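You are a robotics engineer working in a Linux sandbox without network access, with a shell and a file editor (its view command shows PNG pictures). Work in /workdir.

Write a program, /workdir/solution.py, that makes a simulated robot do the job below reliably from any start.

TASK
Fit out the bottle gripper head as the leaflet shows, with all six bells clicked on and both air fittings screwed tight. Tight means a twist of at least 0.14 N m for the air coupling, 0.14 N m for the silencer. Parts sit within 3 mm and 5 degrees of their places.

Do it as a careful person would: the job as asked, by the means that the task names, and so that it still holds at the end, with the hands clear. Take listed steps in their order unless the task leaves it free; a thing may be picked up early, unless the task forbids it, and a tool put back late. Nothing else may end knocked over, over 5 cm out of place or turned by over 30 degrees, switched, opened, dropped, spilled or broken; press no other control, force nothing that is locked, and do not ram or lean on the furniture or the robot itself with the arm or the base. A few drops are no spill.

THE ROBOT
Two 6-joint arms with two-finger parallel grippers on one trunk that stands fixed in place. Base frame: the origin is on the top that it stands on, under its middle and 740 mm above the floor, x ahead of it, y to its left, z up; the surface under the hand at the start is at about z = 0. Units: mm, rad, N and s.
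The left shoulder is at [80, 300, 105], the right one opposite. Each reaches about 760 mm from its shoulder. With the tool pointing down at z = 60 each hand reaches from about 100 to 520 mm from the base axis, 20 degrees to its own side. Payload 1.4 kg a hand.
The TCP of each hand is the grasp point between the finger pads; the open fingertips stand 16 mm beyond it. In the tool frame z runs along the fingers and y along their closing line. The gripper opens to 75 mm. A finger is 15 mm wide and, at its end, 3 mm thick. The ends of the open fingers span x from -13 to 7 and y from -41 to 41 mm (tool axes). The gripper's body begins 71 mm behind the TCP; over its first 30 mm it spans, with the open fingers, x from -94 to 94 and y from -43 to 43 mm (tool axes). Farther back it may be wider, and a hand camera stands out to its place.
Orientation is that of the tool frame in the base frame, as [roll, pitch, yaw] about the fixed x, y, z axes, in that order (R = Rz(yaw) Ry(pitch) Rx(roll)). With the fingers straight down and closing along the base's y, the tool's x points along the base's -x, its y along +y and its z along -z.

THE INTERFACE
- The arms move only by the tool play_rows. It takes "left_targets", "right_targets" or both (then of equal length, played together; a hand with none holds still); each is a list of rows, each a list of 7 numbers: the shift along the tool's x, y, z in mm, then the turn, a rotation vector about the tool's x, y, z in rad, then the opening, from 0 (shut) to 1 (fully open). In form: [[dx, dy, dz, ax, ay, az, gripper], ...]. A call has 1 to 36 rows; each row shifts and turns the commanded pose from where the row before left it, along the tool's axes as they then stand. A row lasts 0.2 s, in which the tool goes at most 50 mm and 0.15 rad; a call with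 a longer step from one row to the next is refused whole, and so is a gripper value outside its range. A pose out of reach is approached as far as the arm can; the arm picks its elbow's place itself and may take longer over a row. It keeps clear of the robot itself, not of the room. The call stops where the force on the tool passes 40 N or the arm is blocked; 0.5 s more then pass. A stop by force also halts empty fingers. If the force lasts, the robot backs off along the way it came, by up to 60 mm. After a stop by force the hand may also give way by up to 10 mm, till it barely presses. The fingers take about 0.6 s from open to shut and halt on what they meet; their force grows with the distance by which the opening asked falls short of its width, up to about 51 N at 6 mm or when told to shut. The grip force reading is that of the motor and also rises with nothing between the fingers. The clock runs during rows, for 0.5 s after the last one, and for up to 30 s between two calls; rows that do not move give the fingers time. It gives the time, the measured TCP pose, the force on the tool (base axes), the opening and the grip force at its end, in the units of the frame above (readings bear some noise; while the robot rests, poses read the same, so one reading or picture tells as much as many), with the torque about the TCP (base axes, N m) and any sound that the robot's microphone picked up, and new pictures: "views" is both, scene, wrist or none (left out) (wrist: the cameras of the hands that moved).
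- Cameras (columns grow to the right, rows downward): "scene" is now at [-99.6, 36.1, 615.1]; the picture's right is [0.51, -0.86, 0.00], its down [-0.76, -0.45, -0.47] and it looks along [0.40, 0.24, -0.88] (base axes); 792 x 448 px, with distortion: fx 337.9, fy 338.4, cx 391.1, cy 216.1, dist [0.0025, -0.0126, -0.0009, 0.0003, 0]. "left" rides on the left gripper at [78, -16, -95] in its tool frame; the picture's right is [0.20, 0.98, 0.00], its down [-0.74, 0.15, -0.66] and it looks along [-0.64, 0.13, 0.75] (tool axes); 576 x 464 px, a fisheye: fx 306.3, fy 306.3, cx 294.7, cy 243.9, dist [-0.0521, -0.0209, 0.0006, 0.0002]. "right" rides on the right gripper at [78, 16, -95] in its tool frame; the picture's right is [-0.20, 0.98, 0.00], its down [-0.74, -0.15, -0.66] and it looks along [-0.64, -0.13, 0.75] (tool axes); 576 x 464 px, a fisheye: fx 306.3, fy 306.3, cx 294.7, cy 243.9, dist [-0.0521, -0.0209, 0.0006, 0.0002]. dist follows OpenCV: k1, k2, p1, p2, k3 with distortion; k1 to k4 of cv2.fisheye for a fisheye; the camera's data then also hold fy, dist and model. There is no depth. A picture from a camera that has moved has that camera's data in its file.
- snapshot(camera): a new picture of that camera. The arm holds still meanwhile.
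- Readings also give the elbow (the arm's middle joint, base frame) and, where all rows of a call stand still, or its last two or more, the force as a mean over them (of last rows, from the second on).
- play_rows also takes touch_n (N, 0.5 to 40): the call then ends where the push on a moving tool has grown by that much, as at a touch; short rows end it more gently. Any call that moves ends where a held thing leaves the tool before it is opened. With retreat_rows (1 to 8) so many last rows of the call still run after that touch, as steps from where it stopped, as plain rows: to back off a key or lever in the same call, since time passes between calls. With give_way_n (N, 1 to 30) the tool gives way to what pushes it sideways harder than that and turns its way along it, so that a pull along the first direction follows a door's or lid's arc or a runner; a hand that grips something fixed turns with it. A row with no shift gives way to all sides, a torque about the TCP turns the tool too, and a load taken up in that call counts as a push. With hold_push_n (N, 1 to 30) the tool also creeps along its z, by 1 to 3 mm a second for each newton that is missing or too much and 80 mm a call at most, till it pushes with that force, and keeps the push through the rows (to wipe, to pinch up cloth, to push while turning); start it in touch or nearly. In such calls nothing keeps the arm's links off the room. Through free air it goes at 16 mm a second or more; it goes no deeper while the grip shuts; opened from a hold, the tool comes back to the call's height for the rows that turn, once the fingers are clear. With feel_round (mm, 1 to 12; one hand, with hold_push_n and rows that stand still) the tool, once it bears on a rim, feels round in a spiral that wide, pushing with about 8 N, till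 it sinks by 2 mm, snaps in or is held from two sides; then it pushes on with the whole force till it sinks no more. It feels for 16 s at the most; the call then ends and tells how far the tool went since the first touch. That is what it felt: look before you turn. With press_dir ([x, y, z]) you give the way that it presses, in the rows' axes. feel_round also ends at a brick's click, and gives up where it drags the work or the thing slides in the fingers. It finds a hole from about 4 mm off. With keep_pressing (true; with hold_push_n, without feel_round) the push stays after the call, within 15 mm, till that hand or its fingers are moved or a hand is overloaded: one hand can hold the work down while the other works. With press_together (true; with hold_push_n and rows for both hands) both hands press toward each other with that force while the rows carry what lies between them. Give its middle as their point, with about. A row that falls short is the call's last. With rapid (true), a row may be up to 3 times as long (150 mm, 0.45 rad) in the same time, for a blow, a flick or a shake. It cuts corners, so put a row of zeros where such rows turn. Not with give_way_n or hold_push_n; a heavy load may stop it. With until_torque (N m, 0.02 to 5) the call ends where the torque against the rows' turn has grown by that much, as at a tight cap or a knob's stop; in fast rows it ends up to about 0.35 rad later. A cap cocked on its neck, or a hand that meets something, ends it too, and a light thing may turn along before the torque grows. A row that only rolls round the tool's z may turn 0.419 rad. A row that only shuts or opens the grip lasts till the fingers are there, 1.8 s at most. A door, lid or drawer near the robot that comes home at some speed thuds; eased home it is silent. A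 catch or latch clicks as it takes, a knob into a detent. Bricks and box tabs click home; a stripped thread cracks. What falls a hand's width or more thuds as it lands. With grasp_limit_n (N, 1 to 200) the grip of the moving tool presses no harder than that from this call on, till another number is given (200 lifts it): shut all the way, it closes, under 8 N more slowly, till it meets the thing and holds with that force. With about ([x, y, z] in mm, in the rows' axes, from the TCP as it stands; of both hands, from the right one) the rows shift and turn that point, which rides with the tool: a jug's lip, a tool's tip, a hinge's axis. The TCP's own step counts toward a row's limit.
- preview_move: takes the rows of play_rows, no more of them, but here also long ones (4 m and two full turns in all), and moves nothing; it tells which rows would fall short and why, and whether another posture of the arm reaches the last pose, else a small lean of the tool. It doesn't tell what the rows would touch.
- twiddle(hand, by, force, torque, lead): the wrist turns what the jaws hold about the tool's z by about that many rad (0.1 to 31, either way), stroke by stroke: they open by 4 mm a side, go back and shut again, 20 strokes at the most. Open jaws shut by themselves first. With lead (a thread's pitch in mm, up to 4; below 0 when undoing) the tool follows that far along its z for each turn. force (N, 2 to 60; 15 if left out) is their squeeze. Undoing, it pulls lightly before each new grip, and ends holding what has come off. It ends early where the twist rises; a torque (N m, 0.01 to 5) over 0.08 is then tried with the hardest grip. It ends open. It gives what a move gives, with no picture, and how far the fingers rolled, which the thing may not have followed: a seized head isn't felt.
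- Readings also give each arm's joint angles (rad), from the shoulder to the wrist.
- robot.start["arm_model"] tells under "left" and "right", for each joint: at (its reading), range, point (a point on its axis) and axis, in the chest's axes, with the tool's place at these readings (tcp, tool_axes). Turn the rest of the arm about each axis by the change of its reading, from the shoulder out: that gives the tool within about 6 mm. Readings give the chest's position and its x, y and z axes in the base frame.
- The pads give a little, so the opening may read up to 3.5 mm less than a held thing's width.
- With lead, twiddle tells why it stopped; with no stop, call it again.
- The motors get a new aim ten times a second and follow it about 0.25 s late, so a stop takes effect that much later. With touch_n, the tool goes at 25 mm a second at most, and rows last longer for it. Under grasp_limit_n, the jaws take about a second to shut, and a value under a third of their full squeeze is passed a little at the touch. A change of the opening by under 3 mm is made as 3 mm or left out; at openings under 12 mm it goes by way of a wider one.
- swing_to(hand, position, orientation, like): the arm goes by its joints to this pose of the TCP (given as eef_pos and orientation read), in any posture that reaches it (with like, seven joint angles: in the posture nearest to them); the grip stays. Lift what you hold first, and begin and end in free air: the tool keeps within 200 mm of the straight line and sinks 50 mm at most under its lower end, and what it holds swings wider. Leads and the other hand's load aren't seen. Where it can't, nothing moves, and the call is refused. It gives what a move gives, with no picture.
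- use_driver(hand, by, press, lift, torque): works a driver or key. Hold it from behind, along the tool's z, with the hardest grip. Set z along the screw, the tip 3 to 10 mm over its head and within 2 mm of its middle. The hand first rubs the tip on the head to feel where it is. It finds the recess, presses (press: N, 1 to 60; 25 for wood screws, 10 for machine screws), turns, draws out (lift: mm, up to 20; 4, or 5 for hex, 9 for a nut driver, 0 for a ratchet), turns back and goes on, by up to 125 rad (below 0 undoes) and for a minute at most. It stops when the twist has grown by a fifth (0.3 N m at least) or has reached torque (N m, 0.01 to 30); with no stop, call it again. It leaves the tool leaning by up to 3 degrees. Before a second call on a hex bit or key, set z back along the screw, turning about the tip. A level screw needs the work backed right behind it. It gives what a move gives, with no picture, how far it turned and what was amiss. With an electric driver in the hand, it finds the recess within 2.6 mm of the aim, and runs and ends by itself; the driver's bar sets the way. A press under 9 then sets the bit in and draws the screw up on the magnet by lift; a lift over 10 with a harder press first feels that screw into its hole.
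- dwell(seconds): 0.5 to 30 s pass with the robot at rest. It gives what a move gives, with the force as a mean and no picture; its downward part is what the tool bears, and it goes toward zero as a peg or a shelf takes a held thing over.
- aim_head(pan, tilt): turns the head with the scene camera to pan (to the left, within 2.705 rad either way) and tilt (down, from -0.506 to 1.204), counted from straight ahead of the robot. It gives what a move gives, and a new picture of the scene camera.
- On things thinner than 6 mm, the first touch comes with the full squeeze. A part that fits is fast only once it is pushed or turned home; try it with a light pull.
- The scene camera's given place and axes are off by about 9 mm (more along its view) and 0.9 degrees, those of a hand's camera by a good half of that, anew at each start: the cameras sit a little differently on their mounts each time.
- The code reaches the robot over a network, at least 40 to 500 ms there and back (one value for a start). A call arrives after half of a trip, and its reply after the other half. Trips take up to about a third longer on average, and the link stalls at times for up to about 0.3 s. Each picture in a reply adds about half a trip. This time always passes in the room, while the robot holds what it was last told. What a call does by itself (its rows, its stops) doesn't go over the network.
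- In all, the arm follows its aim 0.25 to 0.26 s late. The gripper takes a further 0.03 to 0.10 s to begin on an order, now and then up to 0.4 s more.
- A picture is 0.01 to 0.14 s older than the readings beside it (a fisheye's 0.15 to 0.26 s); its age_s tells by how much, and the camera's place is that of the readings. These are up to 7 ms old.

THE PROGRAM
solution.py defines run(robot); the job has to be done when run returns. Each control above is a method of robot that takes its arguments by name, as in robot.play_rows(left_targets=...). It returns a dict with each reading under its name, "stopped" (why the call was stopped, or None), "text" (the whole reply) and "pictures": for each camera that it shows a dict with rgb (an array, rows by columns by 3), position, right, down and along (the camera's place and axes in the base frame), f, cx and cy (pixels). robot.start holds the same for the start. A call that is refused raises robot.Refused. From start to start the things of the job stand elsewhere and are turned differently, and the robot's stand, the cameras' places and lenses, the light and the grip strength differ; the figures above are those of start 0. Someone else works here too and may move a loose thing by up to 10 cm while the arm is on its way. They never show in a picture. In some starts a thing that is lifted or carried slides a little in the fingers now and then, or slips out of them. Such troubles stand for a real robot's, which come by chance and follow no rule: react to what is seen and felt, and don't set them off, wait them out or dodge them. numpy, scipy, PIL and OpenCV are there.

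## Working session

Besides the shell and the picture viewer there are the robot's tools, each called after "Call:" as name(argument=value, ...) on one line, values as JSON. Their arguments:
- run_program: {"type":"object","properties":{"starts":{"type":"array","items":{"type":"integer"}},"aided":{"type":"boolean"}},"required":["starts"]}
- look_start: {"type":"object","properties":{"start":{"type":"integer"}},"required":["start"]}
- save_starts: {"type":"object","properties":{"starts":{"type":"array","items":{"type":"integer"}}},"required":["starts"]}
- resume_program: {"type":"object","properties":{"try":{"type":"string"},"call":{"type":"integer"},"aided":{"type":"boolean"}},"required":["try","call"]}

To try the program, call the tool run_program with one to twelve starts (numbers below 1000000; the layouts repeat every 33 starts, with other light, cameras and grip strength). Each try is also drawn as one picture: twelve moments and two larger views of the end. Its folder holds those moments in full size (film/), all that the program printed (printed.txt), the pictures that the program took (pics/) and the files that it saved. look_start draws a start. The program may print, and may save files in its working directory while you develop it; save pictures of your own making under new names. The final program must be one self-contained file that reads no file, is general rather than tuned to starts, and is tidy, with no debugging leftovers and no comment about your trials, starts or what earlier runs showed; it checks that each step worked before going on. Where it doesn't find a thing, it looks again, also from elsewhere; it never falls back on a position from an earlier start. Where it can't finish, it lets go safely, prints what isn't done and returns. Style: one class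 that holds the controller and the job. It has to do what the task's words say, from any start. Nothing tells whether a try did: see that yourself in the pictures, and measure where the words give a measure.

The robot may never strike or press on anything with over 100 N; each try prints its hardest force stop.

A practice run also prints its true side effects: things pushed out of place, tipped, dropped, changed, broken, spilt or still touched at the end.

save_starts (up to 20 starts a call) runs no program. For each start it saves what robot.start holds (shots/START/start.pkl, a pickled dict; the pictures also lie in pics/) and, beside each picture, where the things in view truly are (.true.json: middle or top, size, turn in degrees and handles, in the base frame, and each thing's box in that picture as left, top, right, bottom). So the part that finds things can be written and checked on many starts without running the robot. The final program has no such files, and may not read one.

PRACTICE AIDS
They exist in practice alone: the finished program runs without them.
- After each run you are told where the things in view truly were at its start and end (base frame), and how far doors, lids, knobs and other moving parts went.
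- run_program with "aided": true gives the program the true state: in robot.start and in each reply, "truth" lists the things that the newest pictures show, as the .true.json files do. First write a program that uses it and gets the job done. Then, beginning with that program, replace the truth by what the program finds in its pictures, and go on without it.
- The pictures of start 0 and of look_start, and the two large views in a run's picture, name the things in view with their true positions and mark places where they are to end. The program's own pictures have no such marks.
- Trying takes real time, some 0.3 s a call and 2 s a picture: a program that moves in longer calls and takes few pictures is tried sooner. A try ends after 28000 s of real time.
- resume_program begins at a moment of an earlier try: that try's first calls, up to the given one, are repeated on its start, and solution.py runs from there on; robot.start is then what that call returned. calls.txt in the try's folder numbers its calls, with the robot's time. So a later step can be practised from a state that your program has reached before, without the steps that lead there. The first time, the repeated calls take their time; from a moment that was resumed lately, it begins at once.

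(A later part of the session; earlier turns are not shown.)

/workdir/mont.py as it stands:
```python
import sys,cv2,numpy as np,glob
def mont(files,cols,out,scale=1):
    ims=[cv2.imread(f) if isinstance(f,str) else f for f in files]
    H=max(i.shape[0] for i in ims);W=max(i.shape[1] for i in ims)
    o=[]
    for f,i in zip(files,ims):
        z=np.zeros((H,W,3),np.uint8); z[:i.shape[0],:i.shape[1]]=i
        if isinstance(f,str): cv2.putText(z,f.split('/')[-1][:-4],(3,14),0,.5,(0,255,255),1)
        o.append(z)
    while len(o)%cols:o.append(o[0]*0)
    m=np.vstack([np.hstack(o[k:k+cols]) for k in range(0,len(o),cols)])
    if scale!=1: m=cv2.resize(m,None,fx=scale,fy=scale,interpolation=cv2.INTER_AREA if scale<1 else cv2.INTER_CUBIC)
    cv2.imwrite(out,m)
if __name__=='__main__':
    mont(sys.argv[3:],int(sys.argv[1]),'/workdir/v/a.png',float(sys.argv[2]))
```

```bash
cd /workdir && ls runs/035_start164/pics | tail -8; ls runs/035_start165/pics | tail -6; ls runs/035_start166/pics | tail -6; sed -n 1996,2183p solution.py
```

```text
670_right.json
670_right.png
678_right.json
678_right.png
685_right.json
685_right.png
750_right.json
750_right.png
589_left.json
589_left.png
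595_left.json
595_left.png
655_left.json
655_left.png
590_right.json
590_right.png
597_right.json
597_right.png
660_right.json
660_right.png
    def tamp(self, place, perch):
        """Pushes a cocked sleeve home by the top of its rim, with the shut fingertips; False if out of reach."""
        rim = np.r_[-17.3 * unit(perch[:2, 2]), PART["sleeve"].height]
        seat = self.seat("sleeve", place)
        start, end = carry(seat @ perch, rim), carry(seat, rim - [0, 0, 3])
        tips = (leaning(YAWS, LEANS[2:, None]) @ pose((0, 0, PAD - 15))).reshape(-1, 4, 4)
        costs = {hand: self.rate(hand, pose(end) @ tips, 0, self.room(hand, socket=place), 26, 0.4) for hand in SIDE}
        hand = min(SIDE, key=lambda hand: costs[hand].min() + 20 * (hand != self.working))
        if not np.isfinite(costs[hand].min()):
            return False
        self.take_over(hand)
        self.opening[hand] = 0
        first, last = pose([start, end]) @ tips[costs[hand].argmin()]
        self.approach(hand, first, 14, 2)
        self.settle(hand, above(first, 4), 1.2)
        self.glide(hand, [first, last], 3, touch_n=12)
        self.move(hand, [above(self.tool(hand), 12)])
        self.opening[hand] = 27
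        self.move(hand, self.ascents(hand, self.tool(hand)[None], 0)[0, 4:5])
        return True

    def sits(self, view, kind, place):
        """Whether a picture shows a part in its place, after pushing it home if it is a cocked sleeve."""
        T = self.perch(view, kind, place)
        for _ in range(3):
            if kind == "sleeve" and T is not None and misfit(T) > 0.55 and self.tamp(place, T):
                T = self.perch(self.look(self.working), kind, place)
        return T is not None and misfit(T) < (0.55 if kind == "bell" and not self.snapped else 0.9)

    def inspect_place(self, place):
        return self.inspect(carry(self.plate, place + [0, 0, 100])) or self.look(self.working)

    def things_at(self, kind, place):
        """The parts of a kind that are taken for loose, but lie in or on a place."""
        xy = carry(self.plate, place)[:2]
        return [thing for thing in self.things if thing.kind == kind and np.linalg.norm(middle(thing)[:2] - xy) < 30]

    def tick_off(self, kind, place):
        """Counts a part as mounted."""
        if kind in PORTS:
            self.fitted.append(kind)
        else:
            self.stages[[socket is place for socket in SOCKETS].index(True)] += 1
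        self.forget(*self.things_at(kind, place))
        self.patience = PATIENCE

    def mount(self, hand, place, T):
        """Puts the held part in its place, makes it fast and checks it."""
        kind, self.snapped = self.held.kind, False
        T = self.insert(hand, place, T)
        if kind in PORTS:
            self.screw(hand, place, T)
        elif kind == "bell":
            self.click(hand, place, T)
        else:
            self.release(hand)
        if not (self.sits(self.look(self.working), kind, place) or self.sits(self.inspect_place(place), kind, place)):
            if kind not in PORTS:
                raise RuntimeError(f"a {kind} does not sit in its place")
            print(f"Not done for sure: the {kind} is tight, but is not seen to sit right.")
        self.tick_off(kind, place)

    # ------------------------------------------------------------ the leaflet's steps

    def dropped_in(self, kind, places):
        """Looks whether parts have fallen into some open places, and sees them home; a fitting is only noted,
        to be taken up again. Tells whether a place has been filled."""
        count = len(self.open_places(kind))
        for place in places:
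            view = self.inspect_place(place)
            if kind == "bell" or kind in PORTS:
                T = self.perch(view, kind, place)
                if T is None or tilt(right_way_up(view, kind, self.seat(kind, place) @ T)) > 0.1:
                    continue
                self.forget(*self.things_at(kind, place))
                if kind in PORTS:
                    self.things.append(Record(kind=kind, pose=self.seat(kind, place) @ T, distance=300.0))
                    continue
                self.snapped = False
                self.press_funnel(place)
                view = self.look(self.working)
            if self.sits(view, kind, place):
                self.tick_off(kind, place)
        return len(self.open_places(kind)) < count

    def next_plan(self, kind):
        """The next carry, with its hand at work; it is planned anew after a hand has been calibrated."""
        while True:
            plan = self.plan(kind)
            hands = [plan.hand] if plan else [hand for hand in SIDE if hand not in self.calibrated]
            fresh = any(hand not in self.calibrated for hand in hands)
            for hand in hands:
                self.take_over(hand)
            if not fresh:
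                return plan

    def advance(self, kind):
        """Does one carry toward mounting a part of this kind, or looks for one."""
        self.search()
        if self.dropped_in(kind, [place for place in self.open_places(kind) if self.things_at(kind, place)]):
            return
        plan = self.next_plan(kind)
        if plan is None:
            self.forget(*[thing for thing in self.things if thing.kind == kind])
            self.dropped_in(kind, self.open_places(kind))
            self.park()
            self.unseen[:] = 1
            self.barred = {hand: [] for hand in SIDE}
            self.patience -= 5
            return
        axis = plan.thing.pose[:3, 2]
        try:
            self.pick(plan)
        finally:
            if not self.held and axis @ plan.thing.pose[:3, 2] > 0:
                self.failures.append(Record(kind=kind, pose=plan.thing.pose))
                if self.tries(plan.thing) > 1:
                    self.lose_track(plan.thing)
        if self.held and plan.place is None:
            self.put_down(plan.hand, plan.goal)
        elif self.held:
            self.mount(plan.hand, plan.place, plan.goal)

    def recover(self):
        """After a mishap: lifts the hand clear, and sets down what it has or looks for what it has lost."""
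        hand = self.working
        self.play(hand, rest=2)
        if self.held and not self.holding(hand):
            self.held = None
            self.unseen[:] = 0.5
        if not self.held:
            self.grip(hand, self.reply[hand + "_width"] + 12)
        near = self.tool(hand)[:3, 3] * [1, 1, 0]
        clear = above(self.tool(hand), 25)
        if clear[2, 3] < CRUISING and leeway(self.aim(hand, clear)) > 0:
            self.glide(hand, [clear])
        self.rise(hand)
        if not self.held and self.last_taken and self.grip(hand, self.last_taken.how.shut) > self.opening[hand] + 1.2:
            self.held = self.last_taken
        if self.held:
            self.set_aside(hand)
        else:
            self.grip(hand, 45)
            self.suspect(near, 150, 2.0)
            self.inspect(near)
        self.search()
        if self.last_taken and self.missing(self.last_taken.kind) > 0:
            self.dropped_in(self.last_taken.kind, self.open_places(self.last_taken.kind))

    def attempt(self, step, *arguments):
        """Does a step, after recovering from the last one if that went amiss."""
        try:
            if self.troubled and self.working and self.leaflet is not None:
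                self.recover()
            self.troubled = False
            step(*arguments)
        except Exception as mishap:
            print("Trying again:", mishap)
            self.troubled = True

    def persist(self, step):
        """Tries a step till it goes well, a few times at most."""
        for _ in range(4):
            self.attempt(step)
            if not self.troubled:
                return True
        return False

    def fit_all(self, kind):
        """Mounts all parts of a kind; False if that fails time and again."""
        self.patience = PATIENCE
        while self.open_places(kind) and self.patience > 0:
            self.patience -= 1
            self.attempt(self.advance, kind)
        return not self.open_places(kind)

    def work(self):
        """Does the leaflet's steps in their order, parks the arms and tells how far it got."""
        undone = list(PART)
        if self.persist(self.find_workplace):
            while undone and self.fit_all(undone[0]):
                undone.pop(0)
            self.persist(self.park)
        print("Not done: " + ", ".join(undone) if undone else "The head is fitted out.")


def run(robot):
    Job(robot).work()
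```

```bash
cd /workdir && grep -nE "^class |open\(|imwrite|imread|pickle|truth|np\.load|np\.save|import " solution.py; grep -niE "start [0-9]|trial|earlier run|debug|TODO" solution.py; grep -n "def tighten" -A22 solution.py; awk 'length>120' solution.py | wc -l
```

```text
7:from itertools import product
8:from types import SimpleNamespace as Record
10:import cv2
11:import numpy as np
12:from scipy.spatial.transform import Rotation
945:def wide_open(how):
949:def barely_open(how):
1000:    tools[..., 2, 3] -= underside(kind, in_hand, attitude, barely_open(how))
1007:                  opening=opening or wide_open(how))
1013:class Job:
1589:        cost, T = self.cheapest(hand, T, wide_open(how), self.room(hand, thing), snagged(thing, how, T, wide_open(how)))
1655:                cost = self.cheapest(other, T, wide_open(PART[kind].upright), self.room(other, thing))[0]
1666:                cost = self.rate(hand, T, wide_open(how), room, 14) + onward[:, None]
1670:                cost = 50 + sum(self.rate(hand, A, wide_open(how), room, 14) for A in (T, again))
1681:        draw, count, opening = self.random.uniform, 40000, barely_open(how)
1715:                cost = self.rate(hand, T, barely_open(how), room, 10, 0.9) + np.arange(len(spots))[:, None] / 30
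1718:                    plans.append(errand(grip_cost + cost.min(), hand, thing, how, grip, goal, opening=barely_open(how)))
1728:                swept = self.balls(hand, path, self.aim(hand, path), wide_open(how)).reshape(-1, 4)
1789:        kind, opening = self.held.kind, barely_open(self.held.how)
1813:        self.put_down(hand, T[np.argmin(self.rate(hand, T, wide_open(self.held.how), self.room(hand), 14))])
568:    model, to_camera, trials = plate_model(), inverse(view.pose), []
578:                trials.append((agreement(view, uv + nudges, normal, colour, 1.5).max(), T))
579:    trials.sort(key=lambda trial: -trial[0])
580:    fits = [locate(view, model, T, spread([7, 7, 7], [0.7, 0.7, 1.5])) for _, T in trials[:3]]
717:    model, to_camera, trials = part_model(kind), inverse(view.pose), []
724:            trials.append((agreement(view, uv + nudges, normal, colour, 2.5).max(), T))
725:    trials.sort(key=lambda trial: -trial[0])
726:    return [fit_part(view, kind, T, whereabouts(kind, T, slack), room) for _, T in trials[:count]]
1924:    def tighten(self, hand, poses, idle):
1925-        """Turns on through some poses, one at a time, till the twist shows that the fitting is tight."""
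1926-        twists = []
1927-        for T in poses:
1928-            if self.glide(hand, [T]):
1929-                break
1930-            twists.append(self.reply[hand + "_torque"][2] - idle)
1931-            if sum(t > TIGHT for t in twists) >= 2:
1932-                return True
1933-        return sum(t > 0.7 * TIGHT for t in twists) >= 5
1934-
1935-    def screw(self, hand, place, T):
1936-        """Screws the held fitting down in the longest strokes there is room for; tightens it once it turns stiffly."""
1937-        axis, opening = (T @ self.held.pose)[:3, 3], self.held.how.width + 10
1938-        self.held = None
1939-
1940-        def turned(angles, height):
1941-            return hinge(2, angles, axis + [0, 0, height]) @ pose(-axis) @ T
1942-
1943-        angles = np.arange(-16, 17) * 0.132
1944-        poses = turned(angles, 0)
1945-        q = self.aim(hand, poses)
1946-        free = leeway(q) > LEEWAY
0
```

```bash
cd /workdir && python3 - <<'E'
import glob,cv2,numpy as np
from mont import mont
ims=[]
for d in sorted(glob.glob('runs/035_*'))+['runs/034_start153']:
    ps=sorted(p for p in glob.glob(d+'/pics/*.png') if 'scene' not in p)
    im=cv2.imread(ps[-1])
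    c=cv2.resize(im[90:400,110:480],None,fx=1.0,fy=1.0)
    cv2.putText(c,d.split('start')[1],(3,16),0,.6,(255,0,255),2); ims.append(c)
import os
if os.path.exists('v/b.png'): os.remove('v/b.png')
mont(ims,4,'/workdir/v/b.png')
E
```

```text
(no output)
```

View /workdir/v/b.png

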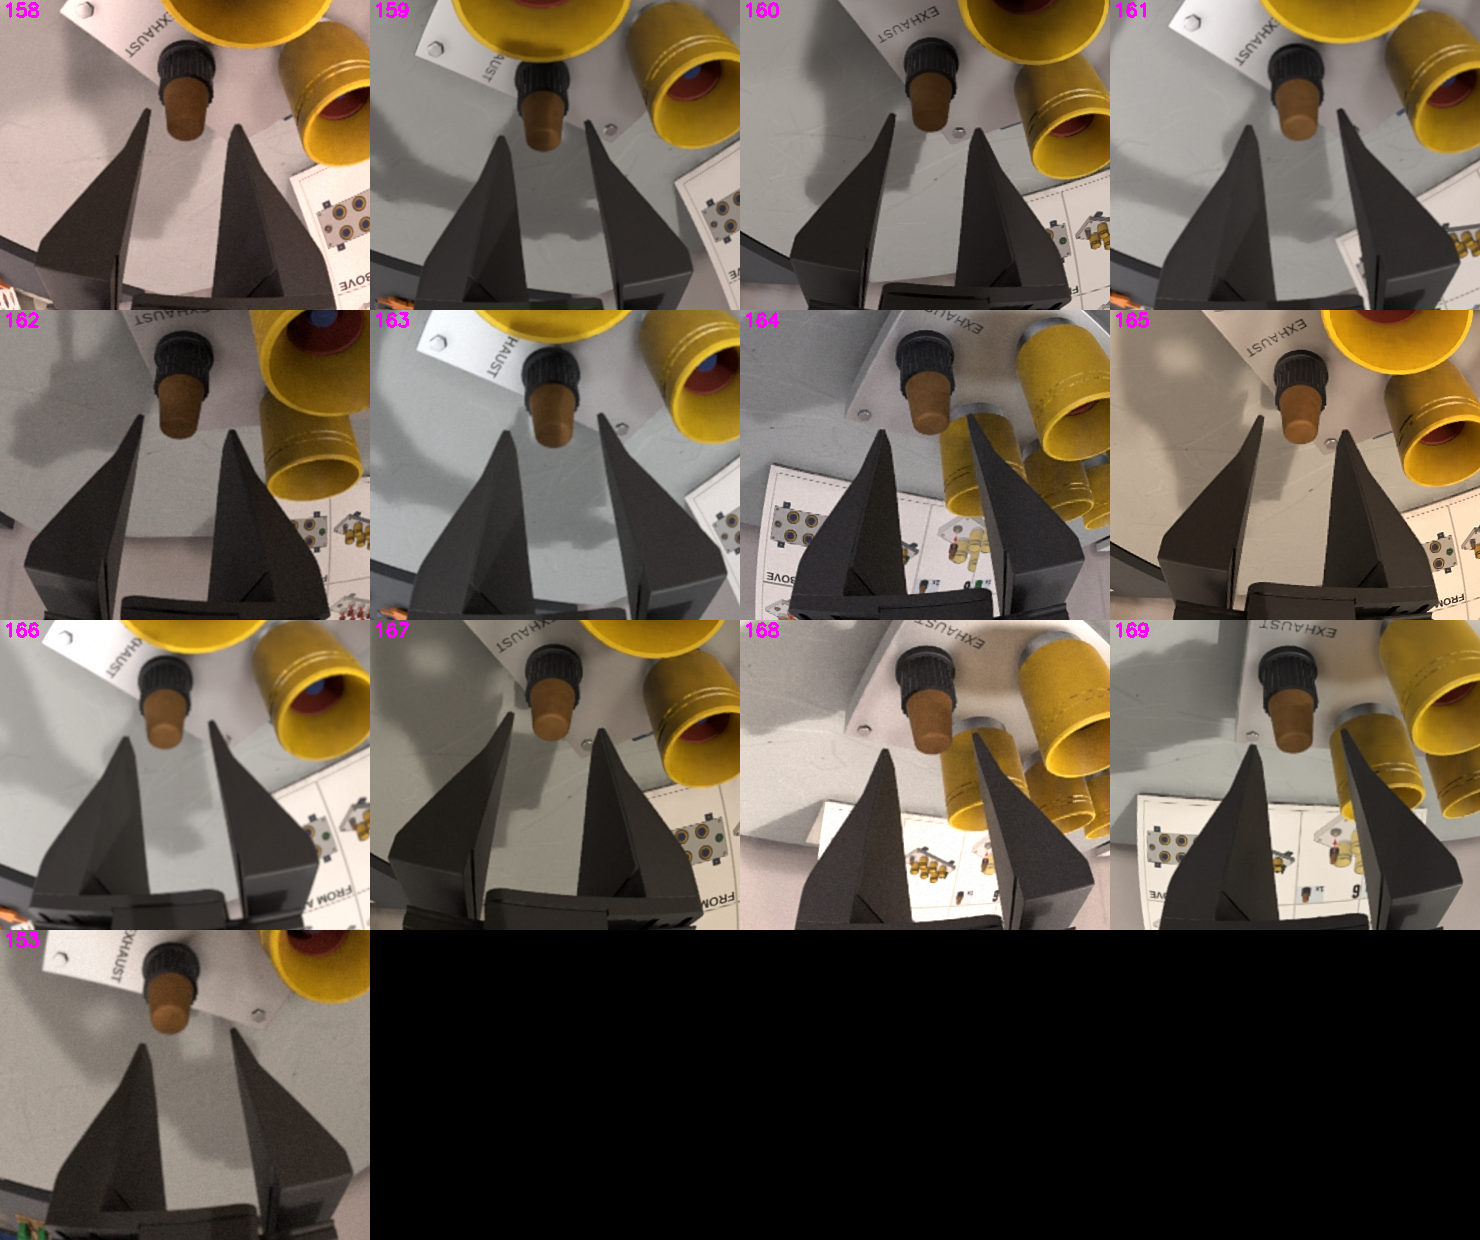

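```bash
cd /workdir && for d in runs/033_* runs/035_*; do cmp -s $d/solution.py solution.py || echo "DIFFERENT $d"; done; grep -v "The head is fitted out" runs/033_*/printed.txt runs/035_*/printed.txt | cut -c1-170; grep -l "The head is fitted out" runs/033_*/printed.txt runs/035_*/printed.txt | wc -l
```

```text
runs/033_start133/printed.txt:Trying again: a carry was stopped: stopped in row 5 (right hand): the held thing left the tool; the commanded pose is now the measured one
runs/033_start133/printed.txt:Trying again: a carry was stopped: stopped in row 10 (right hand): the held thing left the tool; the commanded pose is now the measured one
runs/033_start136/printed.txt:Trying again: a carry was stopped: stopped in row 18 (left hand): the held thing left the tool; the commanded pose is now the measured one
runs/033_start137/printed.txt:Trying again: a move was stopped: stopped in row 1 (right hand): the force on the tool passed its limit at 45 N (the readings are from after
runs/033_start142/printed.txt:Trying again: a carry was stopped: stopped in row 15 (right hand): the held thing left the tool; the commanded pose is now the measured one
runs/033_start142/printed.txt:Trying again: a carry was stopped: stopped in row 4 (left hand): the held thing left the tool; the commanded pose is now the measured one
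runs/035_start160/printed.txt:Trying again: a pin lies amiss in the fingers
runs/035_start160/printed.txt:Trying again: a carry was stopped: stopped in row 5 (left hand): the held thing left the tool; the commanded pose is now the measured one
runs/035_start163/printed.txt:Trying again: a carry was stopped: stopped in row 19 (right hand): the held thing left the tool; the commanded pose is now the measured one
runs/035_start164/printed.txt:Trying again: a silencer does not go in
24
```

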